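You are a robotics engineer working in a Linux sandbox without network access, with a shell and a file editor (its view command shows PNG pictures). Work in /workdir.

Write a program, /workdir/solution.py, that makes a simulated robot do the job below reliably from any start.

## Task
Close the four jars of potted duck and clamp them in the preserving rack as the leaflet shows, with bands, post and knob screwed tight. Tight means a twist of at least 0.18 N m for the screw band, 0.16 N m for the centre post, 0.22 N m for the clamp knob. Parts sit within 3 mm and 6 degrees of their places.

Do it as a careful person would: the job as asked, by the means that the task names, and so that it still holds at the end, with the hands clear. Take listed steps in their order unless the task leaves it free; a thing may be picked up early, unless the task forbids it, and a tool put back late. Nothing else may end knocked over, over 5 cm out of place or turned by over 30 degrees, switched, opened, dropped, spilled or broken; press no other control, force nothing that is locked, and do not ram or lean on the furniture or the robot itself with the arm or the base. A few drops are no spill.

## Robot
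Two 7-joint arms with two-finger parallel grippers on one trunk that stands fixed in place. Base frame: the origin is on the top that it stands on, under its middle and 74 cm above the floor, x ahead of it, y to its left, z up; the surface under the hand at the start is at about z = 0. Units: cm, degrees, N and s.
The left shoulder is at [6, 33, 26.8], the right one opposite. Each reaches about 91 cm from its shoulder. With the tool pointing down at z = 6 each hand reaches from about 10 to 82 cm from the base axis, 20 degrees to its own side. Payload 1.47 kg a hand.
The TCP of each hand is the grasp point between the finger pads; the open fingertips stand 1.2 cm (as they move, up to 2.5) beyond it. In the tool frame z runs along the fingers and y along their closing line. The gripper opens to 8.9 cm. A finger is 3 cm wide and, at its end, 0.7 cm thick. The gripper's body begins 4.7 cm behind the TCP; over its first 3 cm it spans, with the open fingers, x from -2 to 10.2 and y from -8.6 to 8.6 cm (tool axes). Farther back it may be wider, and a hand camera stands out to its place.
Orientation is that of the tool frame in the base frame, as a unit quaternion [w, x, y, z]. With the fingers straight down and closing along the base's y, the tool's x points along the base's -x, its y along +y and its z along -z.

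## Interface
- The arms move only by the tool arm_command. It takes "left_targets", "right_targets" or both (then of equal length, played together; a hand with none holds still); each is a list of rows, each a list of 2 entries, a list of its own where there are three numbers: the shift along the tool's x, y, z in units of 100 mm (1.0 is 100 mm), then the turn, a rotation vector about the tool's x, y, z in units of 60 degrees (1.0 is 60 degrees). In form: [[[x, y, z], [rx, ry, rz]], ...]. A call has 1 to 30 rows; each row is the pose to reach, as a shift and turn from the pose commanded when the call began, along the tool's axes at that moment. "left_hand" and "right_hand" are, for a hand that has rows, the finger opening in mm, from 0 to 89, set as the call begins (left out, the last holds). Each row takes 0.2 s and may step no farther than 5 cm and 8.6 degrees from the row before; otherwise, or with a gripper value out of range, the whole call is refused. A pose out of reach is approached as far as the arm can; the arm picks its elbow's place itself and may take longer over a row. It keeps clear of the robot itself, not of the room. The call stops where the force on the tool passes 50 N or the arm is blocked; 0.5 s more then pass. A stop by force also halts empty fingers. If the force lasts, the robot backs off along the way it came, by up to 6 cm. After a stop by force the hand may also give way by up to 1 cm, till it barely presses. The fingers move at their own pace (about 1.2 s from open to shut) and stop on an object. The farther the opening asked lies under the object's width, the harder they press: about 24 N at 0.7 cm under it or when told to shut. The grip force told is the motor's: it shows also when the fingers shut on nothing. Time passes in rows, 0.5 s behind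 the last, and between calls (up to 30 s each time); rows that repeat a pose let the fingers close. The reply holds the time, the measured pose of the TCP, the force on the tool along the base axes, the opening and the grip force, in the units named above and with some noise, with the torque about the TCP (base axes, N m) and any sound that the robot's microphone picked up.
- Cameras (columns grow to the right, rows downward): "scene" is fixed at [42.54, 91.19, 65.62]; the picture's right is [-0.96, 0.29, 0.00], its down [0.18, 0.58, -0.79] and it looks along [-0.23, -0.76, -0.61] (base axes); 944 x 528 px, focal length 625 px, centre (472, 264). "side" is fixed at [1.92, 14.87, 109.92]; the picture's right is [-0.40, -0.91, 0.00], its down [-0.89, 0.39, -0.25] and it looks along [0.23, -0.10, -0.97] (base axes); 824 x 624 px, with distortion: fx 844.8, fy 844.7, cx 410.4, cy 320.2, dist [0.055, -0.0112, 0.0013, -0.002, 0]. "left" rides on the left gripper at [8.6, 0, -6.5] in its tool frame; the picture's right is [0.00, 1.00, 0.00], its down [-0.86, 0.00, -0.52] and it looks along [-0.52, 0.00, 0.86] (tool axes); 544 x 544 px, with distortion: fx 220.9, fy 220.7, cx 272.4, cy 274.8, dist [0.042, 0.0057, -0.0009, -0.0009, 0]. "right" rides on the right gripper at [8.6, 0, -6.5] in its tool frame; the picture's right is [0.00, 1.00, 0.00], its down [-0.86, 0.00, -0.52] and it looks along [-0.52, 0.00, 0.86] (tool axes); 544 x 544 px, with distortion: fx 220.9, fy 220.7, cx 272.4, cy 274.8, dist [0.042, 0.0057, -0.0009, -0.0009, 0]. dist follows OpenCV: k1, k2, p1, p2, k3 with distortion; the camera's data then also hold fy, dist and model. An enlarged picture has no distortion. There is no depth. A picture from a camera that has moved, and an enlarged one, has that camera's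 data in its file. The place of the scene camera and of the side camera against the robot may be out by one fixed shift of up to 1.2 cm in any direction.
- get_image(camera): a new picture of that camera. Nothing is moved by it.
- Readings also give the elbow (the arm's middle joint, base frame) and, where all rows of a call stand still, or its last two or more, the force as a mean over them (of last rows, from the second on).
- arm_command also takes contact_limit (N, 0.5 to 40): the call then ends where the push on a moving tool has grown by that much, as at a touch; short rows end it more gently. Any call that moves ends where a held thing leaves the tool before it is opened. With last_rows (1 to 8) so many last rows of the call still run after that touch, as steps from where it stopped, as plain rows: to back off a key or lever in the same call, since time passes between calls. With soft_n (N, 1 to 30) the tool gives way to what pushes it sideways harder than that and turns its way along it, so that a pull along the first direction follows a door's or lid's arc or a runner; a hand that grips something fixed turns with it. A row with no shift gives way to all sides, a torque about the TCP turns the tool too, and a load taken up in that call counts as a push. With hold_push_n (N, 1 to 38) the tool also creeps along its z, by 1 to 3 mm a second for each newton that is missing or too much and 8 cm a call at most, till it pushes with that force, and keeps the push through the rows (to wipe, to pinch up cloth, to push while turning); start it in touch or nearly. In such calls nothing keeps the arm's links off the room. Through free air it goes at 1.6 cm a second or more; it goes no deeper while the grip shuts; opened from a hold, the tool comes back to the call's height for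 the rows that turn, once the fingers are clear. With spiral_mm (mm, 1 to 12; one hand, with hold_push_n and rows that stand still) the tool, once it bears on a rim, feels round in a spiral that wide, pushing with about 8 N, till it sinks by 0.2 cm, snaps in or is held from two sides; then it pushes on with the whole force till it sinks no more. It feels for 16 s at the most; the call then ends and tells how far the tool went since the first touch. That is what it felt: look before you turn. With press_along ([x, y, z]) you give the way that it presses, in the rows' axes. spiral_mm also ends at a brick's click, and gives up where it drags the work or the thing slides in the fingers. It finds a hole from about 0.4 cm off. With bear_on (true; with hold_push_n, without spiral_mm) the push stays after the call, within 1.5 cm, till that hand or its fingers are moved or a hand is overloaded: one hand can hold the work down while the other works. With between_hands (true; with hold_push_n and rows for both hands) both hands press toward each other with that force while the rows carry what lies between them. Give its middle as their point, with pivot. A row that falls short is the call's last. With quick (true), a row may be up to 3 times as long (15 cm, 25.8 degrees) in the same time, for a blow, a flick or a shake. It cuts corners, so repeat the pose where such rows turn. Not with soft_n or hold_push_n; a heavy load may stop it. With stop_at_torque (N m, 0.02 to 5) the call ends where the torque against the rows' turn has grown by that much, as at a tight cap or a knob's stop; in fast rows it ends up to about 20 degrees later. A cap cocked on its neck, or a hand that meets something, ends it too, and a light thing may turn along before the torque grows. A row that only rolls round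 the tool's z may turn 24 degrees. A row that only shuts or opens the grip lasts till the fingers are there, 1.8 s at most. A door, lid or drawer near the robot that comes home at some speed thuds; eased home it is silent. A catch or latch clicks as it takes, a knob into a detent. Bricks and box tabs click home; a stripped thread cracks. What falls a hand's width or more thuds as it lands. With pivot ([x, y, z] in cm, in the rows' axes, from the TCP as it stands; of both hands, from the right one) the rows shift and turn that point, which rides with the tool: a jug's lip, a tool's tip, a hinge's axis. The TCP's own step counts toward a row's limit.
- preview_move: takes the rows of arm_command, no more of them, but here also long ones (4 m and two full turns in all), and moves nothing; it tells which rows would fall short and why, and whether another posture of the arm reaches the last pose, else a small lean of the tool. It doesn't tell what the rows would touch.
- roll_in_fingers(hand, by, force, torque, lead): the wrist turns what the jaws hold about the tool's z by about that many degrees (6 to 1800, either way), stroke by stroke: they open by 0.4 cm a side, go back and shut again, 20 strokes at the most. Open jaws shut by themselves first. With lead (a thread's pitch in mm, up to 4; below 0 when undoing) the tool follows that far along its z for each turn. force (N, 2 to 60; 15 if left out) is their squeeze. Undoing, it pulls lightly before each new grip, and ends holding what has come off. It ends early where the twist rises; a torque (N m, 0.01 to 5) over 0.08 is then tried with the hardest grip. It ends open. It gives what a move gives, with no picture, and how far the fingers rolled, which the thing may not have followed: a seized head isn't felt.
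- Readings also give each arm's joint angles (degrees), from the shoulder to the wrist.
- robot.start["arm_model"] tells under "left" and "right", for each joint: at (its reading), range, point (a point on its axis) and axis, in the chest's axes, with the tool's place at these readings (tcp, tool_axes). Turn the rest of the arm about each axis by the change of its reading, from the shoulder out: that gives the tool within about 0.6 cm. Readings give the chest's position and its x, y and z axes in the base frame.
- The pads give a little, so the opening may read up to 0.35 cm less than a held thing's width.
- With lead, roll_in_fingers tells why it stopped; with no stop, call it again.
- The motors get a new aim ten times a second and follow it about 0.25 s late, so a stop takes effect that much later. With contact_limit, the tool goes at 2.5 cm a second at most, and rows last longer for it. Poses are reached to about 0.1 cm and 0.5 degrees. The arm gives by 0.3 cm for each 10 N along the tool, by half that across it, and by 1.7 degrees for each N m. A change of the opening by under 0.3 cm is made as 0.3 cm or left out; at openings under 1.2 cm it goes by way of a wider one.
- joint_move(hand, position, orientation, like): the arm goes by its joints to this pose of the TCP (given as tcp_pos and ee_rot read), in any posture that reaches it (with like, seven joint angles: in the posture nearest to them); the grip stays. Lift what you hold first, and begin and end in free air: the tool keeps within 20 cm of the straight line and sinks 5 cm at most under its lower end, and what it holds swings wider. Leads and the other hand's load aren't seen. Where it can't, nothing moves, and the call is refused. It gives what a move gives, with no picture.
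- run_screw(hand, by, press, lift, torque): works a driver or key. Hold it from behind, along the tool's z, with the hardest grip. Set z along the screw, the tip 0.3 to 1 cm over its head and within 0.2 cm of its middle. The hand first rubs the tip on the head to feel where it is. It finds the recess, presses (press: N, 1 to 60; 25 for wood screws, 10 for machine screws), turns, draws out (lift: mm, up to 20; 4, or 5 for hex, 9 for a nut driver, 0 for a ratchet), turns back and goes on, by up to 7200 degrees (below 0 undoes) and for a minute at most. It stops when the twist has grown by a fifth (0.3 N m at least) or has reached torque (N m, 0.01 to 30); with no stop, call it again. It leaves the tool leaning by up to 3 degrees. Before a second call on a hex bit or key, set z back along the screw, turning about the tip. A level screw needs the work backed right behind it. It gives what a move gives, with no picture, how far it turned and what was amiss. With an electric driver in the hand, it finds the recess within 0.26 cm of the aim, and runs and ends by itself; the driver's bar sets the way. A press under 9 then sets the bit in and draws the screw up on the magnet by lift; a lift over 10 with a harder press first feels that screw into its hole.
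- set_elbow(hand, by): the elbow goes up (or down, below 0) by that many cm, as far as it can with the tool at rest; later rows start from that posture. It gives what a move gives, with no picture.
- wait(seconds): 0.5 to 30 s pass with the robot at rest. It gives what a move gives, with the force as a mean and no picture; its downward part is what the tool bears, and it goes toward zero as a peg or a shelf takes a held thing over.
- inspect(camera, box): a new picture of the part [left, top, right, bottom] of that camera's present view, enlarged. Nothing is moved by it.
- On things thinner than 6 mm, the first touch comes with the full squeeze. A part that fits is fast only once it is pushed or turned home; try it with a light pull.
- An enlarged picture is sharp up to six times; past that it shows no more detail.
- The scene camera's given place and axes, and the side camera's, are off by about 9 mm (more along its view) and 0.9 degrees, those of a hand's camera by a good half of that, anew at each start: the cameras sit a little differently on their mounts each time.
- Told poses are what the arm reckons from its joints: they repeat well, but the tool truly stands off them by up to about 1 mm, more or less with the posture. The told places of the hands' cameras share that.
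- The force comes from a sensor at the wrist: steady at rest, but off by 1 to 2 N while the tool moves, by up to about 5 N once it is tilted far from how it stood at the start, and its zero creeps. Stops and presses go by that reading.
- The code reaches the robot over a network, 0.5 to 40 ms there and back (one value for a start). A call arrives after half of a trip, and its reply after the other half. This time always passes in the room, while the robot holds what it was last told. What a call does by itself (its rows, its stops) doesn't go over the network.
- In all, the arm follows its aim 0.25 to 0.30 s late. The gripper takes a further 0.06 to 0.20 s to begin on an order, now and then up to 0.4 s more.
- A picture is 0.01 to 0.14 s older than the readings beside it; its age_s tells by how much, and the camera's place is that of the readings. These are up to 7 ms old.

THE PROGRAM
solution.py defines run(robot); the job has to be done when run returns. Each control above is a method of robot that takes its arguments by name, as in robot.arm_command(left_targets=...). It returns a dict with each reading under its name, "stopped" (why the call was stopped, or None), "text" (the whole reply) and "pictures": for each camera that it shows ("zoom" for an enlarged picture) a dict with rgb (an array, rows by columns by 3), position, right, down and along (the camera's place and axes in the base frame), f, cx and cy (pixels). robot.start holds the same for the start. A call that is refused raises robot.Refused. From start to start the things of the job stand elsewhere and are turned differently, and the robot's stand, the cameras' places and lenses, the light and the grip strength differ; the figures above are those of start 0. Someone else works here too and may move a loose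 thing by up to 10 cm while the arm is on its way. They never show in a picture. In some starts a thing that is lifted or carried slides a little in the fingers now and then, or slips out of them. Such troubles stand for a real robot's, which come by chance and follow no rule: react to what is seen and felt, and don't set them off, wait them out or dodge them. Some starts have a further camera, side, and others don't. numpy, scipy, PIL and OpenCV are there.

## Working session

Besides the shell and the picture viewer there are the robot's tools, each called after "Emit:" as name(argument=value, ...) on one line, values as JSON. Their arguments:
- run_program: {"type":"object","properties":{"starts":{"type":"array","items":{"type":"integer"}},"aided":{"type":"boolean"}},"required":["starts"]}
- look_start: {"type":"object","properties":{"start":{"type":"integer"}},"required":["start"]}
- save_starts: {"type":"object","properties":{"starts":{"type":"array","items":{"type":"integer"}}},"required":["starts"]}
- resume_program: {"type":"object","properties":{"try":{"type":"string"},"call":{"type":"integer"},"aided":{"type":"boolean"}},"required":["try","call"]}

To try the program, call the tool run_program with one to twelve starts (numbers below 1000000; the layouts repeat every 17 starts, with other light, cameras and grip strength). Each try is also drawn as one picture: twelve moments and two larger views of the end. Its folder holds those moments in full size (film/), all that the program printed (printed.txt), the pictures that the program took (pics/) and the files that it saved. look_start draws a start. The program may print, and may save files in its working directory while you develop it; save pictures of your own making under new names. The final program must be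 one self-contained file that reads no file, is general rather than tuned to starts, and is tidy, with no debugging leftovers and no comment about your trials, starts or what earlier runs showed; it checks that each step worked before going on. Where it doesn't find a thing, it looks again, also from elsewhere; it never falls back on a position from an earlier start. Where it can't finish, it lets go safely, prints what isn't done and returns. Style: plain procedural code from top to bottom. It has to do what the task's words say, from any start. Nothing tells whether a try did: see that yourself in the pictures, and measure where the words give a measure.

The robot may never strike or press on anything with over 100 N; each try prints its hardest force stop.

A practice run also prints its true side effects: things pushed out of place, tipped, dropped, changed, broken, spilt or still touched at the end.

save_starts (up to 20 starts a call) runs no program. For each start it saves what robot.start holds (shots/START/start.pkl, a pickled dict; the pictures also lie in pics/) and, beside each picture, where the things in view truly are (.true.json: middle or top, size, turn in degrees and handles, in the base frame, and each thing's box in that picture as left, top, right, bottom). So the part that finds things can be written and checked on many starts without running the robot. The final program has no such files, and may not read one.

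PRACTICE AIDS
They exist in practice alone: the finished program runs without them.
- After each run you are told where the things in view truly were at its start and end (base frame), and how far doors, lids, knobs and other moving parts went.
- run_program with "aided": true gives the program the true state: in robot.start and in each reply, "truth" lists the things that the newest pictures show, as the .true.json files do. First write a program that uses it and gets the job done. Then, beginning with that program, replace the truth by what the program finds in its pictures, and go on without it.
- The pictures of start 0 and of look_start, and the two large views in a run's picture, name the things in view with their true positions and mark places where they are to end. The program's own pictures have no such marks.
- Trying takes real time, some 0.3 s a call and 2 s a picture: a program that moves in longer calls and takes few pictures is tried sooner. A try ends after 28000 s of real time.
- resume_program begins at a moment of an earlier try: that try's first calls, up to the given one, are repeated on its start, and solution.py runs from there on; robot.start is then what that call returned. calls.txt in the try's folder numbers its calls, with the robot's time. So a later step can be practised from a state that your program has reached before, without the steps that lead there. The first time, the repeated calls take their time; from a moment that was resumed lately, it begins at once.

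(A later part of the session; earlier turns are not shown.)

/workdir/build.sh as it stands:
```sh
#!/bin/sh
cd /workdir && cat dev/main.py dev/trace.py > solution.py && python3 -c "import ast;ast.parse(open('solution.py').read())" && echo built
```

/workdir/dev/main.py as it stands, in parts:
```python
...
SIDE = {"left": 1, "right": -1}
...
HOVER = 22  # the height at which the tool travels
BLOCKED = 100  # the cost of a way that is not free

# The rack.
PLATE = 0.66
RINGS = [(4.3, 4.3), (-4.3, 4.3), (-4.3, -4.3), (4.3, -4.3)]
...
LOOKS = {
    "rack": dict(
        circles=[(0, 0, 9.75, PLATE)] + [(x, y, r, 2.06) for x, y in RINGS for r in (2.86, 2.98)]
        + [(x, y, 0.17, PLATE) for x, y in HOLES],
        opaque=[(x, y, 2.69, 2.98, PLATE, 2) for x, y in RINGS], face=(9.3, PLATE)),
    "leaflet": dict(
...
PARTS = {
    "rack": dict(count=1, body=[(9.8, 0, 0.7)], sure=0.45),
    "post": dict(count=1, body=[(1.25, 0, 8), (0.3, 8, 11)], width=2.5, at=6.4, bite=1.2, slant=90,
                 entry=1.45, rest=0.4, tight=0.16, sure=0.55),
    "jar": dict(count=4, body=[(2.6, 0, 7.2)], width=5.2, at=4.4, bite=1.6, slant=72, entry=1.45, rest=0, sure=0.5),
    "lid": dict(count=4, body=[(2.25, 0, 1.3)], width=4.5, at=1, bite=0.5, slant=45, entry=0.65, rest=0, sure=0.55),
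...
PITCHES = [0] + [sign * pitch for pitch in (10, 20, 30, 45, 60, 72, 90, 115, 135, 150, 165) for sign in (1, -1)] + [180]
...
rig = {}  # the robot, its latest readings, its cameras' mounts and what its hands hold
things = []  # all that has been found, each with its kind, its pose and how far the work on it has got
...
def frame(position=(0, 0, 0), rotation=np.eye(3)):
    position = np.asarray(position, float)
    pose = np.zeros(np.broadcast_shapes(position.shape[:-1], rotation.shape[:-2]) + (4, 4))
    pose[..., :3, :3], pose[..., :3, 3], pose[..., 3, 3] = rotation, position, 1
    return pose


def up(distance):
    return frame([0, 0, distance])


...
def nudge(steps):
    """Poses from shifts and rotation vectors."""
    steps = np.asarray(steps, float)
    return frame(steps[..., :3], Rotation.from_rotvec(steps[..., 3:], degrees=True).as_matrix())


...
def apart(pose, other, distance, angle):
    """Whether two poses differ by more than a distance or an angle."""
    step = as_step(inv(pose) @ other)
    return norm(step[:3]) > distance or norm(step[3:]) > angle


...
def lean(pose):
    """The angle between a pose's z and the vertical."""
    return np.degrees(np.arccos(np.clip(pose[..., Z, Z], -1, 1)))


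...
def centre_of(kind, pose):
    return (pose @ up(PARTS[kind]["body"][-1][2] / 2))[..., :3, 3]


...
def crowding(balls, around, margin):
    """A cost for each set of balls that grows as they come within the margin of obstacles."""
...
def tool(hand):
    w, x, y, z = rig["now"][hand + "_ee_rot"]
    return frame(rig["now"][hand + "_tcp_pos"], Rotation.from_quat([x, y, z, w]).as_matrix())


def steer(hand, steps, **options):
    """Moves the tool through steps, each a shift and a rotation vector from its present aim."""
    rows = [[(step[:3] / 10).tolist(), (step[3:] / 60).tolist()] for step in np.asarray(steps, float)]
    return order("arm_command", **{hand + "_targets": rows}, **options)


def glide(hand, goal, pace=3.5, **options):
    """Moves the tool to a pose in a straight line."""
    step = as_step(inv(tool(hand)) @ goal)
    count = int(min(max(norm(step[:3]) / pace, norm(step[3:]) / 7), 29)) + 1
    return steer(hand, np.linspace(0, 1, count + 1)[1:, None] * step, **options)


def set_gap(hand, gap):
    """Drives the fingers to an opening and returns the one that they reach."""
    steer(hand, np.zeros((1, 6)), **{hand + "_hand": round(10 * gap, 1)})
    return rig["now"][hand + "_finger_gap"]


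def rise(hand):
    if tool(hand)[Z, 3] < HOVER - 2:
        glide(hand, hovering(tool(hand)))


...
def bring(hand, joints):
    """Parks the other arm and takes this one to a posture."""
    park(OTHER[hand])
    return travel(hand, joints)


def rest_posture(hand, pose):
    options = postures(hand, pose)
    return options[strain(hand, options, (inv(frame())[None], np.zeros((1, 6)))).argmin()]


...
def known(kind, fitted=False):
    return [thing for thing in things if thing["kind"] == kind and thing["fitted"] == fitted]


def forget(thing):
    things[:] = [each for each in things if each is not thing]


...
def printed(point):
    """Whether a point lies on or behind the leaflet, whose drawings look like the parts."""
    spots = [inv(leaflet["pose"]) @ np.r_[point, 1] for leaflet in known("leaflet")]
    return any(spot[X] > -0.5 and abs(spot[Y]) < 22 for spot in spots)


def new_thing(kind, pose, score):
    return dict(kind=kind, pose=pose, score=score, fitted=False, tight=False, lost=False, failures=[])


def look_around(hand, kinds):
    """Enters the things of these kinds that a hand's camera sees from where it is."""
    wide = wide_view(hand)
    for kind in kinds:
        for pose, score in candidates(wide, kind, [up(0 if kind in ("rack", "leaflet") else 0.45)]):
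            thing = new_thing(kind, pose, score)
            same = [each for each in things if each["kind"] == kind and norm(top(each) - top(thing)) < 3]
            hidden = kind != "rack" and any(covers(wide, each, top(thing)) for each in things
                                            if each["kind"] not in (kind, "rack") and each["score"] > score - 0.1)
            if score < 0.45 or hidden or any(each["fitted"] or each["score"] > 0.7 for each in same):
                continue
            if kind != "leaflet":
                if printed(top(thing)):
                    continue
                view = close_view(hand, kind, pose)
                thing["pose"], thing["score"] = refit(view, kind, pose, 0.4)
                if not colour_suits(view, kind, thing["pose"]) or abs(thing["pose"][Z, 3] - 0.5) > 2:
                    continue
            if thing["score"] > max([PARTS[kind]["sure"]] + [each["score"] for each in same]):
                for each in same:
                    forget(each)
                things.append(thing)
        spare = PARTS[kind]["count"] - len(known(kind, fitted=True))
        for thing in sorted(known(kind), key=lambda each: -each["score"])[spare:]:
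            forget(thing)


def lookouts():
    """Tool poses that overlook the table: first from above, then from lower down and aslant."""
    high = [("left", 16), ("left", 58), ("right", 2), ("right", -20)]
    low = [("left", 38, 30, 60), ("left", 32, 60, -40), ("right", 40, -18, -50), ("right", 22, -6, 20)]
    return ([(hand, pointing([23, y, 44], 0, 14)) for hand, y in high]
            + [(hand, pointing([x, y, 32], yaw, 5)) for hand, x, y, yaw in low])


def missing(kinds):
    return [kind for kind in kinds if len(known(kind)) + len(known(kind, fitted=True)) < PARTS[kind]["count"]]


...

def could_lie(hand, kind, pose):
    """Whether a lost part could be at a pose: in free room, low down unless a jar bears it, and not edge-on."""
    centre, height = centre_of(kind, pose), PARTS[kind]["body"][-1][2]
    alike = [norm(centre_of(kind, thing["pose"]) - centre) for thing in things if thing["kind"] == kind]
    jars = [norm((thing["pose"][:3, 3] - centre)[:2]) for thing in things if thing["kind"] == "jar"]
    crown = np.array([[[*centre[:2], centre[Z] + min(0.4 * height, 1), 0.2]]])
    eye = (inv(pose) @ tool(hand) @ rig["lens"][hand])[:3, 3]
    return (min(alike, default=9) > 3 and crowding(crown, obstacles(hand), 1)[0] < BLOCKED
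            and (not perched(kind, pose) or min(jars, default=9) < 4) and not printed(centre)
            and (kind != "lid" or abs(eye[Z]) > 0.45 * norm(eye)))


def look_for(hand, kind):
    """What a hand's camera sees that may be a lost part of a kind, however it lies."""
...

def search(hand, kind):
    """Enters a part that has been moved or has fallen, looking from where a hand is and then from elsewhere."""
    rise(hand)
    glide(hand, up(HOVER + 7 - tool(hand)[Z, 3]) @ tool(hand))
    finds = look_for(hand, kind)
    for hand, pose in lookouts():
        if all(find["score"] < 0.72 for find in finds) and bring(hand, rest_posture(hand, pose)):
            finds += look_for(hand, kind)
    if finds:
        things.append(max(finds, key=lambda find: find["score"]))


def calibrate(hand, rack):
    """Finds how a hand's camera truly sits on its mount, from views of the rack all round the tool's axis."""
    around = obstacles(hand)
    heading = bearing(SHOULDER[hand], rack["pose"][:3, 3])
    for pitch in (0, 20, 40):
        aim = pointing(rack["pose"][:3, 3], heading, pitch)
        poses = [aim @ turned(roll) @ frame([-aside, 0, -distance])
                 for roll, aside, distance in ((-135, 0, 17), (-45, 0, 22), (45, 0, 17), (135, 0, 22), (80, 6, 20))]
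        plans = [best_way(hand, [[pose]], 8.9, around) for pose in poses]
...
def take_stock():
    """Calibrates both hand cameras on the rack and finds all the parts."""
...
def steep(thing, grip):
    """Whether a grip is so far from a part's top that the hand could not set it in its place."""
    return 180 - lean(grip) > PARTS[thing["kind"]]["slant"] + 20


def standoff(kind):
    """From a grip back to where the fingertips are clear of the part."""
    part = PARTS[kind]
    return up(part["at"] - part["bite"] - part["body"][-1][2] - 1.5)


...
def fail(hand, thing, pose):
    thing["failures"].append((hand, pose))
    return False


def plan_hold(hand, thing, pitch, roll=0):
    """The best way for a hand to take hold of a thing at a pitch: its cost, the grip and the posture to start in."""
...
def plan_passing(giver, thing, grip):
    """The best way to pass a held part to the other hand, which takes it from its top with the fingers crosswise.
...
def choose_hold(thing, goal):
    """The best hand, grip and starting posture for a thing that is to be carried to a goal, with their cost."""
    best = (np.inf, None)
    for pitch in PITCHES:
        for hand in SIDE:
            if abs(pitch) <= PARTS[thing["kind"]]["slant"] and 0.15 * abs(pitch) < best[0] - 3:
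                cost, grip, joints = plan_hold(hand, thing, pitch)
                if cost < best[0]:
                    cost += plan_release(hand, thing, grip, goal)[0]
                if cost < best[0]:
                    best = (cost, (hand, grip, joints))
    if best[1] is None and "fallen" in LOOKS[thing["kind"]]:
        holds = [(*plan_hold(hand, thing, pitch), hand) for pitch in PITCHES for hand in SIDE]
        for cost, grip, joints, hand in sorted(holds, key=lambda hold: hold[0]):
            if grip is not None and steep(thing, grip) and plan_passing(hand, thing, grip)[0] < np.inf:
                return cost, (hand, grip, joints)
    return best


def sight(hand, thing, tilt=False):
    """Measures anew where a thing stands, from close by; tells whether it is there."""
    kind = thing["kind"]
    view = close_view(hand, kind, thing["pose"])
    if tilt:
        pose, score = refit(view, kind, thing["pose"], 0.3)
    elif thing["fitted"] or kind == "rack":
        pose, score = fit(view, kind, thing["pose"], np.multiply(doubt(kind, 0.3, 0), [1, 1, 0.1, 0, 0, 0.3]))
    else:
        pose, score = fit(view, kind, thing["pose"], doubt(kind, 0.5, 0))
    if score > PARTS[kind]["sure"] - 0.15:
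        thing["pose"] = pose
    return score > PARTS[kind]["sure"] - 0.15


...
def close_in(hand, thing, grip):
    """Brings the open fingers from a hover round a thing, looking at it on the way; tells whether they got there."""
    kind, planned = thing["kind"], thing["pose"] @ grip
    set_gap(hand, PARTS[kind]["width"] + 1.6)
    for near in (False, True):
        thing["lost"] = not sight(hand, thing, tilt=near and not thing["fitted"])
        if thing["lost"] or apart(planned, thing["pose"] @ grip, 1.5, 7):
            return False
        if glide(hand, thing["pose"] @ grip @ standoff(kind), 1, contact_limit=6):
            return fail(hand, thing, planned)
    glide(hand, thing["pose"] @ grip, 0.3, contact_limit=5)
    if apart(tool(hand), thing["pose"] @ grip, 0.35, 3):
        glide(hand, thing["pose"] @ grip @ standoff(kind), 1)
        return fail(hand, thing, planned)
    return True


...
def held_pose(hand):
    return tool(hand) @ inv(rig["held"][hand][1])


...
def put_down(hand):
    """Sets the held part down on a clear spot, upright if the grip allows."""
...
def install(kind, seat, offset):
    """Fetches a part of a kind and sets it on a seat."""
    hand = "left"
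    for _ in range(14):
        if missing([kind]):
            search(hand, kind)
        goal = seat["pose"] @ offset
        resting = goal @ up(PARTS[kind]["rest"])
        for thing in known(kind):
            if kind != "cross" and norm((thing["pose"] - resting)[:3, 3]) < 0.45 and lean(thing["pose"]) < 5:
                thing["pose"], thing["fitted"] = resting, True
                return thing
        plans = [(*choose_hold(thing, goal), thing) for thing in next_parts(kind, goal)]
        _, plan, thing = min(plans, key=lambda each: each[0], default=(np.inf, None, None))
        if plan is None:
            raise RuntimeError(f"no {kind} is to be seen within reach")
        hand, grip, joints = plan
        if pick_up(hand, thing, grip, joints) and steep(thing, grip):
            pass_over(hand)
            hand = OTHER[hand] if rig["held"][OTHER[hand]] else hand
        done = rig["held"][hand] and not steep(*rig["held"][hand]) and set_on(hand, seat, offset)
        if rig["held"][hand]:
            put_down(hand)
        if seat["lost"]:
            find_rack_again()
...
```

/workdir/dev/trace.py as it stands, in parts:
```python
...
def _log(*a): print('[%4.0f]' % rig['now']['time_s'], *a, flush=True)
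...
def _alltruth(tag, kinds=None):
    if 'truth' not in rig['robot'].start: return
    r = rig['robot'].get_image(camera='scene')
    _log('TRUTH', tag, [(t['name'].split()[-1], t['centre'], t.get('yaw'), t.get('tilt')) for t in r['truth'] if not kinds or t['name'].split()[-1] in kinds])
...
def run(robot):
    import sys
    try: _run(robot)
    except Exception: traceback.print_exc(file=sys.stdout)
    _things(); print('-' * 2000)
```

```bash
cd /workdir; python - <<'EOF'
s=open('dev/main.py').read()
def rep(a,b):
    global s
    assert s.count(a)==1,(s.count(a),a)
    s=s.replace(a,b)
rep('''def forget(thing):
    things[:] = [each for each in things if each is not thing]
''','''def forget(*gone):
    things[:] = [thing for thing in things if not any(thing is each for each in gone)]
''')
rep('''                for each in same:
                    forget(each)
                things.append(thing)
''','''                forget(*same)
                things.append(thing)
''')
rep('''        for thing in sorted(known(kind), key=lambda each: -each["score"])[spare:]:
            forget(thing)
''','''        forget(*sorted(known(kind), key=lambda each: -each["score"])[spare:])
''')
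rep('''    alike = [norm(centre_of(kind, thing["pose"]) - centre) for thing in things if thing["kind"] == kind]
''','')
rep('''    return (min(alike, default=9) > 3 and crowding(''','''    return (not entered(kind, pose) and crowding(''')
rep('''def could_lie(hand, kind, pose):''','''def entered(kind, pose):
    """Whether a part of a kind is already known to be at a pose."""
    return any(norm(centre_of(kind, thing["pose"]) - centre_of(kind, pose)) < 3
               for thing in things if thing["kind"] == kind)


def could_lie(hand, kind, pose):''')
i=s.index('def search(hand, kind):'); j=s.index('def calibrate(hand, rack):')
s=s[:i]+'''def enter(finds, least):
    """Enters the best finds that have more than a least score, for as long as parts are missing."""
    for find in sorted(finds, key=lambda each: -each["score"]):
        if find["score"] > least and missing([find["kind"]]) and not entered(find["kind"], find["pose"]):
            things.append(find)


def search(hand, kind):
    """Finds parts that have been moved or have fallen, looking from where a hand is and then from elsewhere.

    Those of the kind that lay on their side are looked for anew, since they may have rolled on.
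    """
    forget(*[thing for thing in known(kind) if 60 < lean(thing["pose"]) < 120])
    rise(hand)
    glide(hand, up(HOVER + 7 - tool(hand)[Z, 3]) @ tool(hand))
    finds = look_for(hand, kind)
    for hand, pose in lookouts():
        enter(finds, 0.72)
        if missing([kind]) and bring(hand, rest_posture(hand, pose)):
            finds += look_for(hand, kind)
    enter(finds, 0)


'''+s[j:]
rep('''    """The best hand, grip and starting posture for a thing that is to be carried to a goal, with their cost."""
''','''    """The best hand, grip and starting posture for a thing that is to be carried to a goal, with their cost.

    Where no grip will take it straight there, it is the easiest grip of all, to pass it on or set it down with.
    """
''')
i=s.index('    if best[1] is None and "fallen" in LOOKS'); j=s.index('def sight(hand')
s=s[:i]+'''    if best[1] is None:
        for pitch in PITCHES:
            for hand in SIDE:
                cost, grip, joints = plan_hold(hand, thing, pitch)
                if cost + DETOUR < best[0]:
                    best = (cost + DETOUR, (hand, grip, joints))
    return best


'''+s[j:]
rep('''BLOCKED = 100  # the cost of a way that is not free
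''','''BLOCKED = 100  # the cost of a way that is not free
DETOUR = 30  # the cost of having to grip a part twice
''')
rep('''        if glide(hand, thing["pose"] @ grip @ standoff(kind), 1, contact_limit=6):
            return fail(hand, thing, planned)
''','''        over = thing["pose"] @ grip @ standoff(kind)
        if glide(hand, over, 1, contact_limit=6) or apart(tool(hand), over, 1, 4):
            return fail(hand, thing, planned)
''')
rep('''    hand = "left"
    for _ in range(14):
''','''    hand, fresh_looks = "left", 2
    for _ in range(14):
''')
rep('''        if plan is None:
            raise RuntimeError(f"no {kind} is to be seen within reach")
''','''        if plan is None and fresh_looks:
            fresh_looks -= 1
            forget(*known(kind))
            continue
        if plan is None:
            raise RuntimeError(f"no {kind} is to be seen within reach")
''')
open('dev/main.py','w').write(s)
EOF
grep -n "def choose_hold" -A26 dev/main.py
```

```text
924:def choose_hold(thing, goal):
925-    """The best hand, grip and starting posture for a thing that is to be carried to a goal, with their cost.
926-
927-    Where no grip will take it straight there, it is the easiest grip of all, to pass it on or set it down with.
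928-    """
929-    best = (np.inf, None)
930-    for pitch in PITCHES:
931-        for hand in SIDE:
932-            if abs(pitch) <= PARTS[thing["kind"]]["slant"] and 0.15 * abs(pitch) < best[0] - 3:
933-                cost, grip, joints = plan_hold(hand, thing, pitch)
934-                if cost < best[0]:
935-                    cost += plan_release(hand, thing, grip, goal)[0]
936-                if cost < best[0]:
937-                    best = (cost, (hand, grip, joints))
938-    if best[1] is None:
939-        for pitch in PITCHES:
940-            for hand in SIDE:
941-                cost, grip, joints = plan_hold(hand, thing, pitch)
942-                if cost + DETOUR < best[0]:
943-                    best = (cost + DETOUR, (hand, grip, joints))
944-    return best
945-
946-
947-def sight(hand, thing, tilt=False):
948-    """Measures anew where a thing stands, from close by; tells whether it is there."""
949-    kind = thing["kind"]
950-    view = close_view(hand, kind, thing["pose"])
```

```bash
cd /workdir; python - <<'EOF'
s=open('dev/main.py').read()
def rep(a,b):
    global s
    assert s.count(a)==1,(s.count(a),a)
    s=s.replace(a,b)
rep('''    if best[1] is None:
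        for pitch in PITCHES:
            for hand in SIDE:
                cost, grip, joints = plan_hold(hand, thing, pitch)
                if cost + DETOUR < best[0]:
''','''    if best[0] > DETOUR:
        for pitch in PITCHES:
            for hand in SIDE:
                cost, grip, joints = plan_hold(hand, thing, pitch)
                if cost + DETOUR < best[0] and steep(thing, grip):
                    cost += min(plan_passing(hand, thing, grip)[0], DETOUR)
                if cost + DETOUR < best[0]:
''')
rep('DETOUR = 30 ','DETOUR = 18 ')
rep('''    Where no grip will take it straight there, it is the easiest grip of all, to pass it on or set it down with.
''','''    Where no grip takes it straight there with ease, the grip may be one to pass it on or to set it down with.
''')
open('dev/main.py','w').write(s)
EOF
cat > dev/x5.py <<'EOF'

# ================= experiment: post and jars are let fall during the lift, the program has to recover =================
_x = dict(rng=None, due=0)
_CHANCE = dict(post=0.7, jar=0.6)
_rise = rise
def rise(hand):
    if _x['due'] and rig['held'][hand] and not steep(*rig['held'][hand]) and tool(hand)[2, 3] < 12:
        _x['due'] -= 1
        rng = _x['rng']; kind = rig['held'][hand][0]['kind']
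        a = rng.uniform(0, 2 * np.pi); tilt = rng.uniform(5, 28) * np.array([np.cos(a), np.sin(a), 0])
        glide(hand, up(rng.uniform(3, 6)) @ tool(hand) @ nudge(np.r_[0, 0, 0, tilt]))
        _log('DROP', kind, 'from', held_pose(hand)[:3, 3])
        step = np.r_[tool(hand)[2, :3] * 3, 0, 0, 0]
        steer(hand, np.arange(1, 4)[:, None] * step, **{hand + '_hand': 10 * PARTS[kind]['width'] + 8})
        set_gap(hand, PARTS[kind]['width'] - 0.8)
        _alltruth('after drop', (kind,))
    return _rise(hand)
_install = install
def install(kind, seat, offset):
    if _x['rng'] is None: _x['rng'] = np.random.default_rng(int(abs(seat['pose'][0, 3] * 1000)))
    _x['due'] = int(_x['rng'].uniform() < _CHANCE[kind]) + int(_x['rng'].uniform() < 0.2)
    try: return _install(kind, seat, offset)
    except RuntimeError as e:
        _log('INSTALL FAILED', kind, e); _alltruth('failed', (kind,))
        for h in SIDE:
            if rig['held'][h]: put_down(h)
    fake = dict(new_thing(kind, seat['pose'] @ offset, 1), fitted=True, fake=True, tight=True)
    things.append(fake)
    return fake
def assemble():
    take_stock()
    rack = known('rack')[0]
    install('post', rack, up(PLATE))
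    for x, y in RINGS: install('jar', rack, frame([x, y, PLATE]))
def report(): pass
def _things(): pass
EOF
sed -i "s/_things(); print('-' \* 2000)/_things(); print(' ' * 2600)/" dev/trace.py
cat dev/main.py dev/trace.py dev/x5.py > solution.py; python -c "import ast;ast.parse(open('solution.py').read())"; OMP_NUM_THREADS=1 timeout 300 python dev/t_plan.py 0 | cut -c1-220
```

```text
start 0 [31.8 17. ] 17
  post[35.4 53.7] l c0 p0 1s; turn ['0', '0'];  jar[35.7 37.2] l c1 p0 7s;  jar[20.3 53.6] l c3 p10 6s;  jar[23.8 35.9] r c8 p20 8s;  jar[19.6 44.8] l c5 p20 2s;
  lid[ 21.2 -16.6] l c4 p0 13s;  lid[15.9 -2.9] l c5 p0 11s;  lid[ 13. -14.] l c8 p10 9s;  lid[  1.3 -19.5] r c13 p30 3s;
  band[ 28.9 -21. ] l c3 p0 5s; turn ['2', '2'];  band[28.2 -1. ] r c3 p0 3s; turn ['2', '2'];  band[28.2 -8.8] r c4 p0 3s; turn ['6', '2'];  band[ 40. -29.] r c5 p0 3s; turn ['2', '2'];
  cross[38.8 -6. ] l c2 p0 0s;  knob[ 27.4 -29.3] l c5 p10 3s; turn ['1', '1'];
```

```bash
cd /workdir; sed -i "s/print(' ' \* 2600)/print('-' * 2600)/" dev/trace.py; cat dev/main.py dev/trace.py dev/x5.py > solution.py; tail -3 dev/trace.py
```

```text
    try: _run(robot)
    except Exception: traceback.print_exc(file=sys.stdout)
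    _things(); print('-' * 2600)
```

Emit:
run_program(starts=[1,0,4,9,10,13], aided=true)

```text
start 1: the program ran to its end; ended at 952 s after 624 calls; force stops 0; side effects: pd jar1 is still touched; picture: runs/029_start1/film.png
truly, at the start (base frame, cm): preserving rack middle [35.6, 20.1, 1.0], turned -85.0 degrees; potted duck jar middle [30.6, 62.7, 4.1], turned 48.0 degrees; glass lid middle [17.2, -4.4, 0.7], turned -97.0 degrees; potted duck jar middle [23.4, 53.3, 4.5], turned -132.0 degrees; glass lid middle [31.6, -17.4, 1.6], turned -113.0 degrees; potted duck jar middle [22.2, 39.2, 4.5], turned -40.0 degrees; glass lid middle [14.0, 2.8, 0.7], turned -146.0 degrees; potted duck jar middle [30.7, 50.5, 4.5], turned 176.0 degrees; glass lid middle [6.6, -18.8, 0.7], turned 147.0 degrees; hold-down cross middle [44.3, -1.3, 1.8], turned -90.0 degrees; screw band middle [39.8, -24.0, 1.8], turned -152.0 degrees; screw band middle [33.7, -4.1, 2.0], turned 90.0 degrees; screw band middle [40.0, -13.8, 2.0], turned -93.0 degrees; screw band middle [50.3, -24.1, 1.6], turned 163.0 degrees; centre post middle [40.4, 55.7, 6.4], turned 82.0 degrees; clamp knob middle [48.0, -14.5, 2.0], turned 117.0 degrees
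truly, at the end (base frame, cm): preserving rack middle [35.6, 20.1, 1.0], turned -85.0 degrees; potted duck jar middle [39.7, 24.8, 4.3], turned -16.0 degrees; glass lid middle [17.2, -4.4, 0.7], turned -97.0 degrees; potted duck jar middle [15.3, 51.7, 20.6], turned -81.0 degrees; glass lid middle [31.6, -17.4, 1.6], turned -113.0 degrees; potted duck jar middle [16.6, 45.7, 2.6], turned 87.0 degrees; glass lid middle [14.0, 2.8, 0.7], turned -146.0 degrees; potted duck jar middle [31.0, 24.1, 4.3], turned 91.0 degrees; glass lid middle [6.6, -18.8, 0.7], turned 147.0 degrees; hold-down cross middle [44.3, -1.3, 1.8], turned -90.0 degrees; screw band middle [39.8, -24.0, 1.8], turned -152.0 degrees; screw band middle [33.7, -4.1, 2.0], turned 90.0 degrees; screw band middle [40.0, -13.8, 2.0], turned -93.0 degrees; screw band middle [50.3, -24.1, 1.6], turned 163.0 degrees; centre post middle [31.4, 54.7, 2.2], turned -94.0 degrees; clamp knob middle [48.0, -14.5, 2.0], turned 117.0 degrees
---------------------------------------------------------------------------------------------------------------------------------------------------------------------------------------------------------------------------------------------------------------------------------------------------------------------------------------------------------------------------------------------------------------------------------------------------------------------------------------------------------------------------------------------------------------------------------------------------------------------------------------------------------------------------------------------------------------------------------------------------------------------------------------------------------------------------------------------------------------------------------------------------------------------------------------------------------------------------------------------------------------------------------------------------------------------------------------------------------------------------------------------------------------------------------------------------------------------------------------------------------------------------------------------------------------------------------------------------------------------------------------------------------------------------------------------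------------------------------------------------------------------------------------------------------------------------------------------------------------------------------------------------------------------------------------------------------------------------------------------------------------------------------------------------------------------------------------------------------------------------------------------------------------------------------------------------------------------------------------------------------------------------------------------------------------------------------------------------------------------------------------------------------------------------------------------------------------------------------------------------------------------------------------------------------------------------------------------------------------------------------------------------------------------------------------------------------------------------------------------------------------------------------------------------------------------------------------------------------

start 0: the program ran to its end; ended at 2730 s after 1609 calls; force stops 0; side effects: none; picture: runs/029_start0/film.png
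truly, at the start (base frame, cm): preserving rack middle [31.8, 17.0, 1.0], turned -80.0 degrees; potted duck jar middle [19.6, 44.8, 4.5], turned -24.0 degrees; glass lid middle [15.9, -2.9, 0.8], turned -113.0 degrees; potted duck jar middle [23.8, 35.9, 4.5], turned 32.0 degrees; glass lid middle [1.3, -19.5, 0.7], turned 138.0 degrees; potted duck jar middle [35.7, 37.2, 4.5], turned 81.0 degrees; glass lid middle [21.2, -16.6, 1.6], turned -90.0 degrees; potted duck jar middle [20.3, 53.6, 4.5], turned 46.0 degrees; glass lid middle [13.0, -14.0, 0.7], turned 157.0 degrees; hold-down cross middle [38.8, -6.0, 1.8], turned -90.0 degrees; screw band middle [28.2, -1.0, 2.0], turned 90.0 degrees; screw band middle [28.2, -8.8, 2.0], turned 90.0 degrees; screw band middle [28.9, -21.0, 2.0], turned -159.0 degrees; screw band middle [40.0, -29.0, 1.7], turned -127.0 degrees; centre post middle [35.4, 53.7, 6.4], turned 84.0 degrees; clamp knob middle [27.4, -29.3, 1.1], turned -120.0 degrees
truly, at the end (base frame, cm): preserving rack middle [31.8, 17.0, 1.0], turned -80.0 degrees; potted duck jar middle [36.8, 13.6, 4.3], turned 0.0 degrees; glass lid middle [15.9, -2.9, 0.8], turned -113.0 degrees; potted duck jar middle [28.4, 11.9, 4.3], turned -107.0 degrees; glass lid middle [1.3, -19.5, 0.7], turned 138.0 degrees; potted duck jar middle [35.2, 21.9, 4.3], turned 40.0 degrees; glass lid middle [21.2, -16.6, 1.6], turned -90.0 degrees; potted duck jar middle [26.8, 20.3, 4.3], turned -49.0 degrees; glass lid middle [13.0, -14.0, 0.7], turned 157.0 degrees; hold-down cross middle [38.8, -6.0, 1.8], turned -90.0 degrees; screw band middle [28.2, -1.0, 2.0], turned 90.0 degrees; screw band middle [28.2, -8.8, 2.0], turned 90.0 degrees; screw band middle [28.9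, -21.0, 2.0], turned -159.0 degrees; screw band middle [40.0, -29.0, 1.7], turned -127.0 degrees; centre post middle [52.4, 52.1, -68.7], turned -149.0 degrees; clamp knob middle [27.4, -29.3, 1.1], turned -120.0 degrees
------------------------------------------------------------------------------------------------------------------------------------------------------------------------------------------------------------------------------------------------------------------------------------------------------------------------------------------------------------------------------------------------------------------------------------------------------------------------------------------------------------------------------------------------------------------------------------------------------------------------------------------------------------------------------------------------------------------------------------------------------------------------------------------------------------------------------------------------------------------------------------------------------------------------------------------------------------------------------------------------------------------------------------------------------------------------------------------------------------------------------------------------------------------------------------------------------------------------------------------------------------------------------------------------------------------------------------------------------------------------------------------------------------------------------------------------------------------------------------------------------------------------------------------------------------------------------------------------------------------------------------------------------------------------------------------------------------------------------------------------------------------------------------------------------------------------------------------------------------------------------------------------------------------------------------------------------------------------------------------------------------------------------------------------------------------------------------------------------------------------------------------------------------------------------------------------------------------------------------------------------------------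---------------------------------------------------------------------------------------------------------------------------------------------------------------------------------------------------------------------------------------------------------------------------------------------------------------------------------

start 4: the program ran to its end; ended at 403 s after 277 calls; force stops 0; side effects: pd post is still touched; picture: runs/029_start4/film.png
truly, at the start (base frame, cm): preserving rack middle [35.2, 15.9, 1.0], turned -97.0 degrees; potted duck jar middle [32.0, 43.9, 4.5], turned -101.0 degrees; glass lid middle [26.2, -1.0, 1.6], turned -90.0 degrees; potted duck jar middle [32.8, 58.4, 4.1], turned -108.0 degrees; glass lid middle [24.1, -11.6, 1.6], turned -137.0 degrees; potted duck jar middle [29.7, 34.9, 4.5], turned 2.0 degrees; glass lid middle [18.7, -0.7, 0.7], turned 10.0 degrees; potted duck jar middle [41.4, 32.0, 4.5], turned -127.0 degrees; glass lid middle [14.9, -21.4, 0.7], turned -144.0 degrees; hold-down cross middle [43.8, -6.0, 1.8], turned -90.0 degrees; screw band middle [48.8, -24.2, 2.0], turned 58.0 degrees; screw band middle [33.2, -8.8, 2.0], turned 90.0 degrees; screw band middle [33.2, -16.6, 2.0], turned 90.0 degrees; screw band middle [31.3, -28.8, 1.8], turned -154.0 degrees; centre post middle [39.8, 53.0, 6.4], turned 90.0 degrees; clamp knob middle [43.9, -16.5, 2.0], turned 153.0 degrees
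truly, at the end (base frame, cm): preserving rack middle [35.2, 15.9, 1.0], turned -97.0 degrees; potted duck jar middle [32.0, 43.9, 4.5], turned -101.0 degrees; glass lid middle [26.2, -1.0, 1.6], turned -90.0 degrees; potted duck jar middle [32.8, 58.4, 4.1], turned -108.0 degrees; glass lid middle [24.1, -11.6, 1.6], turned -137.0 degrees; potted duck jar middle [29.7, 34.9, 4.5], turned 2.0 degrees; glass lid middle [18.7, -0.7, 0.7], turned 10.0 degrees; potted duck jar middle [41.4, 32.0, 4.5], turned -127.0 degrees; glass lid middle [14.9, -21.4, 0.7], turned -144.0 degrees; hold-down cross middle [43.8, -6.0, 1.8], turned -90.0 degrees; screw band middle [48.8, -24.2, 2.0], turned 58.0 degrees; screw band middle [33.2, -8.8, 2.0], turned 90.0 degrees; screw band middle [33.2, -16.6, 2.0], turned 90.0 degrees; screw band middle [31.3, -28.8, 1.8], turned -154.0 degrees; centre post middle [35.2, 15.7, 19.9], turned 90.0 degrees; clamp knob middle [43.9, -16.5, 2.0], turned 153.0 degrees
--------------------------------------------------------------------------------------------------------------------------------------------------------------------------------------------------------------------------------------------------------------------------------------------------------------------------------------------------------------------------------------------------------------------------------------------------------------------------------------------------------------------------------------------------------------------------------------------------------------------------------------------------------------------------------------------------------------------------------------------------------------------------------------------------------------------------------------------------------------------------------------------------------------------------------------------------------------------------------------------------------------------------------------------------------------------------------------------------------------------------------------------------------------------------------------------------------------------------------------------------------------------------------------------------------------------------------------------------------------------------------------------------------------------------------------------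-------------------------------------------------------------------------------------------------------------------------------------------------------------------------------------------------------------------------------------------------------------------------------------------------------------------------------------------------------------------------------------------------------------------------------------------------------------------------------------------------------------------------------------------------------------------------------------------------------------------------------------------------------------------------------------------------------------------------------------------------------------------------------------------------------------------------------------------------------------------------------------------------------------------------------------------------------------------------------------------------------------------------------------------------------------------------------------------------------------------------------------------------------

start 9: the program ran to its end; ended at 712 s after 441 calls; force stops 0; side effects: none; picture: runs/029_start9/film.png
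truly, at the start (base frame, cm): preserving rack middle [36.7, 6.4, 1.0], turned -92.0 degrees; potted duck jar middle [21.2, 35.4, 4.2], turned 10.0 degrees; glass lid middle [22.3, -20.1, 1.4], turned 108.0 degrees; potted duck jar middle [31.6, 32.6, 4.5], turned 5.0 degrees; glass lid middle [15.3, -9.7, 0.7], turned -18.0 degrees; potted duck jar middle [42.4, 34.4, 4.5], turned -32.0 degrees; glass lid middle [26.2, -26.6, 1.6], turned -90.0 degrees; potted duck jar middle [43.7, 25.6, 4.5], turned -117.0 degrees; glass lid middle [22.1, -35.2, 1.3], turned 171.0 degrees; hold-down cross middle [43.8, -16.0, 1.8], turned -90.0 degrees; screw band middle [33.2, -11.0, 2.0], turned 90.0 degrees; screw band middle [33.2, -18.8, 2.0], turned 90.0 degrees; screw band middle [33.2, -26.6, 2.0], turned 90.0 degrees; screw band middle [33.2, -34.4, 2.0], turned 90.0 degrees; centre post middle [39.8, 43.0, 6.4], turned 90.0 degrees; clamp knob middle [43.3, -35.5, 2.0], turned 161.0 degrees
truly, at the end (base frame, cm): preserving rack middle [36.7, 6.4, 1.0], turned -92.0 degrees; potted duck jar middle [40.9, 2.0, 4.3], turned 61.0 degrees; glass lid middle [22.3, -20.1, 1.4], turned 108.0 degrees; potted duck jar middle [32.3, 2.3, 4.3], turned 107.0 degrees; glass lid middle [15.3, -9.7, 0.7], turned -18.0 degrees; potted duck jar middle [32.7, 10.9, 4.3], turned -23.0 degrees; glass lid middle [26.2, -26.6, 1.6], turned -90.0 degrees; potted duck jar middle [41.2, 10.5, 4.3], turned -44.0 degrees; glass lid middle [22.1, -35.2, 1.3], turned 171.0 degrees; hold-down cross middle [43.8, -16.0, 1.8], turned -90.0 degrees; screw band middle [33.2, -11.0, 2.0], turned 90.0 degrees; screw band middle [33.2, -18.8, 2.0], turned 90.0 degrees; screw band middle [33.2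, -26.6, 2.0], turned 90.0 degrees; screw band middle [33.2, -34.4, 2.0], turned 90.0 degrees; centre post middle [36.7, 6.4, 6.6], turned -108.0 degrees; clamp knob middle [43.3, -35.5, 2.0], turned 161.0 degrees
--------------------------------------------------------------------------------------------------------------------------------------------------------------------------------------------------------------------------------------------------------------------------------------------------------------------------------------------------------------------------------------------------------------------------------------------------------------------------------------------------------------------------------------------------------------------------------------------------------------------------------------------------------------------------------------------------------------------------------------------------------------------------------------------------------------------------------------------------------------------------------------------------------------------------------------------------------------------------------------------------------------------------------------------------------------------------------------------------------------------------------------------------------------------------------------------------------------------------------------------------------------------------------------------------------------------------------------------------------------------------------------------------------------------------------------------------------------------------------------------------------------------------------------------------------------------------------------------------------------------------------------------------------------------------------------------------------------------------------------------------------------------------------------------------------------------------------------------------------------------------------------------------------------------------------------------------------------------------------------------------------------------------------------------------------------------------------------------------------------------------------------------------------------------------------------------------------------------------------------------------------------------------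-------------------------------------------------------------------------------------------------------------------------------------------------------------------------------------------------------------------------------------------------------------------------------------------------------------------------

start 10: the program ran to its end; ended at 746 s after 430 calls; force stops 0; side effects: none; picture: runs/029_start10/film.png
truly, at the start (base frame, cm): preserving rack middle [35.4, 12.8, 1.0], turned 82.0 degrees; potted duck jar middle [25.2, 39.8, 4.5], turned 163.0 degrees; glass lid middle [26.2, -6.0, 1.6], turned -90.0 degrees; potted duck jar middle [24.8, 30.6, 4.5], turned -111.0 degrees; glass lid middle [15.2, -9.8, 0.7], turned 62.0 degrees; potted duck jar middle [38.4, 41.3, 4.5], turned -69.0 degrees; glass lid middle [18.2, -18.2, 0.7], turned 42.0 degrees; potted duck jar middle [46.3, 33.3, 4.1], turned 16.0 degrees; glass lid middle [17.0, -28.7, 0.7], turned -179.0 degrees; hold-down cross middle [43.8, -11.0, 1.8], turned -90.0 degrees; screw band middle [33.2, -6.0, 2.0], turned 90.0 degrees; screw band middle [42.8, -23.9, 2.0], turned -159.0 degrees; screw band middle [34.1, -23.5, 2.0], turned -61.0 degrees; screw band middle [36.3, -32.7, 2.0], turned -154.0 degrees; centre post middle [39.3, 48.3, 6.4], turned 91.0 degrees; clamp knob middle [52.2, -27.9, 1.1], turned 76.0 degrees
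truly, at the end (base frame, cm): preserving rack middle [35.2, 12.6, 1.0], turned 82.0 degrees; potted duck jar middle [30.5, 8.9, 4.3], turned 135.0 degrees; glass lid middle [26.2, -6.0, 1.6], turned -90.0 degrees; potted duck jar middle [31.5, 17.5, 4.3], turned 31.0 degrees; glass lid middle [15.2, -9.8, 0.7], turned 62.0 degrees; potted duck jar middle [40.1, 16.4, 4.3], turned 28.0 degrees; glass lid middle [18.2, -18.2, 0.7], turned 42.0 degrees; potted duck jar middle [39.0, 7.9, 4.3], turned 168.0 degrees; glass lid middle [17.0, -28.7, 0.7], turned -179.0 degrees; hold-down cross middle [43.8, -11.0, 1.8], turned -90.0 degrees; screw band middle [33.2, -6.0, 2.0], turned 90.0 degrees; screw band middle [42.8, -23.9, 2.0], turned -159.0 degrees; screw band middle [34.1, -23.5, 2.0], turned -61.0 degrees; screw band middle [36.3, -32.7, 2.0], turned -154.0 degrees; centre post middle [35.2, 12.6, 6.6], turned 159.0 degrees; clamp knob middle [52.2, -27.9, 1.1], turned 76.0 degrees
-------------------------------------------------------------------------------------------------------------------------------------------------------------------------------------------------------------------------------------------------------------------------------------------------------------------------------------------------------------------------------------------------------------------------------------------------------------------------------------------------------------------------------------------------------------------------------------------------------------------------------------------------------------------------------------------------------------------------------------------------------------------------------------------------------------------------------------------------------------------------------------------------------------------------------------------------------------------------------------------------------------------------------------------------------------------------------------------------------------------------------------------------------------------------------------------------------------------------------------------------------------------------------------------------------------------------------------------------------------------------------------------------------------------------------------------------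--------------------------------------------------------------------------------------------------------------------------------------------------------------------------------------------------------------------------------------------------------------------------------------------------------------------------------------------------------------------------------------------------------------------------------------------------------------------------------------------------------------------------------------------------------------------------------------------------------------------------------------------------------------------------------------------------------------------------------------------------------------------------------------------------------------------------------------------------------------------------------------------------------------------------------------------------------------------------------------------------------------------------------------------------------------------------------------------------------------------------------------------------

start 13: the program ran to its end; ended at 903 s after 500 calls; force stops 0; side effects: none; picture: runs/029_start13/film.png
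truly, at the start (base frame, cm): preserving rack middle [34.2, 13.5, 1.0], turned -96.0 degrees; potted duck jar middle [21.0, 42.7, 4.1], turned -40.0 degrees; glass lid middle [23.3, -13.2, 1.6], turned -6.0 degrees; potted duck jar middle [24.5, 31.6, 4.5], turned -141.0 degrees; glass lid middle [2.8, -9.8, 0.7], turned 72.0 degrees; potted duck jar middle [35.9, 37.8, 4.5], turned 77.0 degrees; glass lid middle [12.9, -23.9, 0.7], turned 13.0 degrees; potted duck jar middle [34.1, 52.9, 4.2], turned -81.0 degrees; glass lid middle [26.2, -29.4, 1.6], turned -90.0 degrees; hold-down cross middle [43.8, -11.0, 1.8], turned -90.0 degrees; screw band middle [33.2, -6.0, 2.0], turned 90.0 degrees; screw band middle [47.6, -22.6, 2.0], turned -118.0 degrees; screw band middle [36.1, -24.4, 2.0], turned 106.0 degrees; screw band middle [33.3, -33.8, 1.8], turned 160.0 degrees; centre post middle [39.8, 48.0, 6.4], turned 90.0 degrees; clamp knob middle [44.7, -29.6, 2.0], turned -16.0 degrees
truly, at the end (base frame, cm): preserving rack middle [34.2, 13.5, 1.0], turned -96.0 degrees; potted duck jar middle [30.3, 18.1, 4.3], turned 15.0 degrees; glass lid middle [23.3, -13.2, 1.6], turned -6.0 degrees; potted duck jar middle [38.1, 8.7, 4.3], turned 86.0 degrees; glass lid middle [2.8, -9.8, 0.7], turned 72.0 degrees; potted duck jar middle [39.0, 17.2, 4.3], turned 116.0 degrees; glass lid middle [12.9, -23.9, 0.7], turned 13.0 degrees; potted duck jar middle [29.6, 9.6, 4.3], turned -56.0 degrees; glass lid middle [26.2, -29.4, 1.6], turned -90.0 degrees; hold-down cross middle [43.8, -11.0, 1.8], turned -90.0 degrees; screw band middle [33.2, -6.0, 2.0], turned 90.0 degrees; screw band middle [47.6, -22.6, 2.0], turned -118.0 degrees; screw band middle [36.1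, -24.4, 2.0], turned 106.0 degrees; screw band middle [33.3, -33.8, 1.8], turned 160.0 degrees; centre post middle [34.2, 13.5, 6.6], turned 12.0 degrees; clamp knob middle [44.7, -29.6, 2.0], turned -16.0 degrees
-------------------------------------------------------------------------------------------------------------------------------------------------------------------------------------------------------------------------------------------------------------------------------------------------------------------------------------------------------------------------------------------------------------------------------------------------------------------------------------------------------------------------------------------------------------------------------------------------------------------------------------------------------------------------------------------------------------------------------------------------------------------------------------------------------------------------------------------------------------------------------------------------------------------------------------------------------------------------------------------------------------------------------------------------------------------------------------------------------------------------------------------------------------------------------------------------------------------------------------------------------------------------------------------------------------------------------------------------------------------------------------------------------------------------------------------------------------------------------------------------------------------------------------------------------------------------------------------------------------------------------------------------------------------------------------------------------------------------------------------------------------------------------------------------------------------------------------------------------------------------------------------------------------------------------------------------------------------------------------------------------------------------------------------------------------------------------------------------------------------------------------------------------------------------------------------------------------------------------------------------------------------------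--------------------------------------------------------------------------------------------------------------------------------------------------------------------------------------------------------------------------------------------------------------------------------------------------------------------------
```

```bash
cd /workdir; cat > dev/drops2.sh <<'EOF'
for f in "$@"; do echo "=== $f"; grep -E "DROP|TRUTH after drop|FINDS.*\['|<< pass_over|INSTALL FAILED|>> put_down|>> pick_up|<< pick_up False|<< set_on|Traceback|Error|Stopped" $f/printed.txt | sed -E "s/ TRUE off \[[^]]*\]//g; s/ yaw [-0-9.]+//g; s/ +/ /g; s/'//g" | cut -c1-170; done
EOF
sh dev/drops2.sh runs/029_start1 runs/029_start4; tail -8 runs/029_start4/printed.txt | cut -c1-250;  tail -8 runs/029_start1/printed.txt | cut -c1-250
```

```text
=== runs/029_start1
[ 140] >> pick_up left post [40.03 56.14 0.79] lean 0.1 pitch 0
[ 178] DROP post from [37.27 57.15 7.66]
[ 181] TRUTH after drop [(post, [31.3, 54.3, 2.1], -94.0, 90)]
[ 181] << pick_up False
[ 182] FINDS left post [[31.16 54.5 1.88] lean 90 0.61 tilt 90]
[ 220] FINDS left post [[31.23 54.31 1.53] lean 89 0.68 tilt 90]
[ 262] FINDS right post [[42.26 -3.1 8.32] lean 25 0.57 tilt 90]
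[ 298] FINDS left post [[31.09 54.33 1.53] lean 83 0.67 tilt 90]
[ 315] FINDS right post [[44.31 -4.08 7.2 ] lean 31 0.57 tilt 90, [ 33.1 -18.43 5.18] lean 19 0.53 tilt 90, [21.45 -8.05 7.42] lean 42 0.43 tilt 90]
[ 329] FINDS right post [[20.07 -4.17 8.66] lean 15 0.56 tilt 90, [-3.96 -3.56 1.32] lean 129 0.53 tilt 90]
[ 344] FINDS left post [[31.36 54.04 1.68] lean 93 0.69 tilt 90]
[ 364] FINDS left post [[42.61 1.19 8.26] lean 21 0.51 tilt 90]
[ 388] FINDS left post [[31.23 54.33 1.71] lean 89 0.67 tilt 90]
[ 433] FINDS right post [[42.23 -3.3 8.65] lean 24 0.56 tilt 90]
[ 470] FINDS left post [[31.12 54.32 1.66] lean 83 0.68 tilt 90]
[ 489] FINDS right post [[44.16 -3.78 6.71] lean 31 0.50 tilt 90, [21.43 -7.99 7.39] lean 42 0.44 tilt 90]
[ 502] FINDS right post [[19.7 -4.18 7.94] lean 17 0.54 tilt 90]
[ 516] FINDS left post [[31.29 54.18 1.86] lean 89 0.71 tilt 90]
[ 560] FINDS left post [[31.23 54.33 1.75] lean 89 0.70 tilt 90]
[ 602] FINDS right post [[42.27 -3.23 8.35] lean 24 0.53 tilt 90]
[ 640] FINDS left post [[31.08 54.34 1.64] lean 82 0.66 tilt 90]
[ 658] FINDS right post [[44.33 -3.96 6.96] lean 31 0.60 tilt 90, [ 33.23 -18.48 5.62] lean 20 0.53 tilt 90]
[ 672] FINDS right post [[19.63 -4.2 7.65] lean 16 0.54 tilt 90, [-3.74 -3.57 1.41] lean 128 0.51 tilt 90]
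[ 672] INSTALL FAILED post no post is to be seen within reach
[ 672] >> pick_up left jar [30.1 62.1 0.71] lean 13.9 pitch 0
[ 705] << pick_up False
[ 708] FINDS left jar [[35.84 67.1 3.65] lean 0 0.87 tilt 0, [35.87 67.09 1.84] lean 177 0.75 tilt 0]
[ 708] >> pick_up left jar [35.83 67.11 0.05] lean 0.2 pitch 0
[ 771] << set_on True
[ 771] >> pick_up left jar [23. 53.46 1.07] lean 0.5 pitch 10
[ 802] DROP jar from [22.37 51.54 7.66]
[ 804] TRUTH after drop [(jar, [39.7, 24.8, 4.3], -16.0, 0), (jar, [15.7, 49.4, 2.6], -81.0, 90), (jar, [22.1, 39.2, 4.5], -40.0, 0), (jar, [30.7, 50.5, 4.5], 176.0, 0)]
[ 804] << pick_up False
[ 806] FINDS left jar [[15.53 49.48 2.66] lean 90 0.72 tilt 90, [42.74 20.8 1.98] lean 116 0.45 tilt 0]
[ 806] >> pick_up left jar [30.36 50.75 1. ] lean 0.3 pitch 0
[ 878] << set_on True
[ 878] >> pick_up left jar [21.86 39.39 0.98] lean 0.3 pitch 20
[ 903] DROP jar from [21.74 39.75 6.29]
[ 905] TRUTH after drop [(jar, [39.7, 24.8, 4.3], -16.0, 0), (jar, [15.3, 51.6, 2.6], -81.0, 90), (jar, [16.6, 45.7, 2.6], 87.0, 90), (jar, [31.0, 24.1, 4.3], 91.0, 0)]
[ 905] << pick_up False
[ 906] FINDS left jar [[15.18 51.63 2.71] lean 90 0.87 tilt 90, [16.48 45.76 2.66] lean 90 0.80 tilt 90]
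[ 906] >> pick_up left jar [18.73 52.21 2.71] lean 89.9 pitch 90
[ 951] << set_on False
[ 951] >> put_down left
Traceback (most recent call last):
ValueError: The truth value of an array with more than one element is ambiguous. Use a.any() or a.all()
=== runs/029_start4
[ 138] >> pick_up left post [40.02 53.08 0.7 ] lean 0.4 pitch 0
[ 175] DROP post from [42.7 52.7 8.65]
[ 178] TRUTH after drop [(post, [42.3, 58.3, 1.6], -155.0, 98)]
[ 178] << pick_up False
[ 178] FINDS left post [[42.27 58.54 1.27] lean 98 0.67 tilt 98]
[ 194] FINDS left post [[42.58 58.38 1.38] lean 98 0.68 tilt 98, [32.9 -6.44 7.8 ] lean 26 0.48 tilt 98]
[ 218] FINDS left post [[42.35 58.4 1.35] lean 90 0.61 tilt 98]
[ 262] FINDS right post [[52.77 4.3 6.55] lean 34 0.45 tilt 98]
[ 316] FINDS right post [[ 34.25 -10.14 6.26] lean 29 0.54 tilt 98]
[ 329] >> pick_up left post [41.34 53.07 2.15] lean 98.1 pitch 45
[ 369] << pick_up False
[ 369] >> pick_up left post [41.14 52.93 2.17] lean 97.5 pitch 60
[ 401] << set_on False
[ 401] >> put_down left
Traceback (most recent call last):
ValueError: The truth value of an array with more than one element is ambiguous. Use a.any() or a.all()
  File "solution.py", line 1076, in put_down
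    for _, goal, joints in islice((plan for plan in plans if plan[2]), 3):
                           ~~~~~~^^^^^^^^^^^^^^^^^^^^^^^^^^^^^^^^^^^^^^^^
  File "solution.py", line 1076, in <genexpr>
    for _, goal, joints in islice((plan for plan in plans if plan[2]), 3):
                                                             ~~~~^^^
ValueError: The truth value of an array with more than one element is ambiguous. Use a.any() or a.all()
----------------------------------------------------------------------------------------------------------------------------------------------------------------------------------------------------------------------------------------------------------
  File "solution.py", line 1076, in put_down
    for _, goal, joints in islice((plan for plan in plans if plan[2]), 3):
                           ~~~~~~^^^^^^^^^^^^^^^^^^^^^^^^^^^^^^^^^^^^^^^^
  File "solution.py", line 1076, in <genexpr>
    for _, goal, joints in islice((plan for plan in plans if plan[2]), 3):
                                                             ~~~~^^^
ValueError: The truth value of an array with more than one element is ambiguous. Use a.any() or a.all()
----------------------------------------------------------------------------------------------------------------------------------------------------------------------------------------------------------------------------------------------------------
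```

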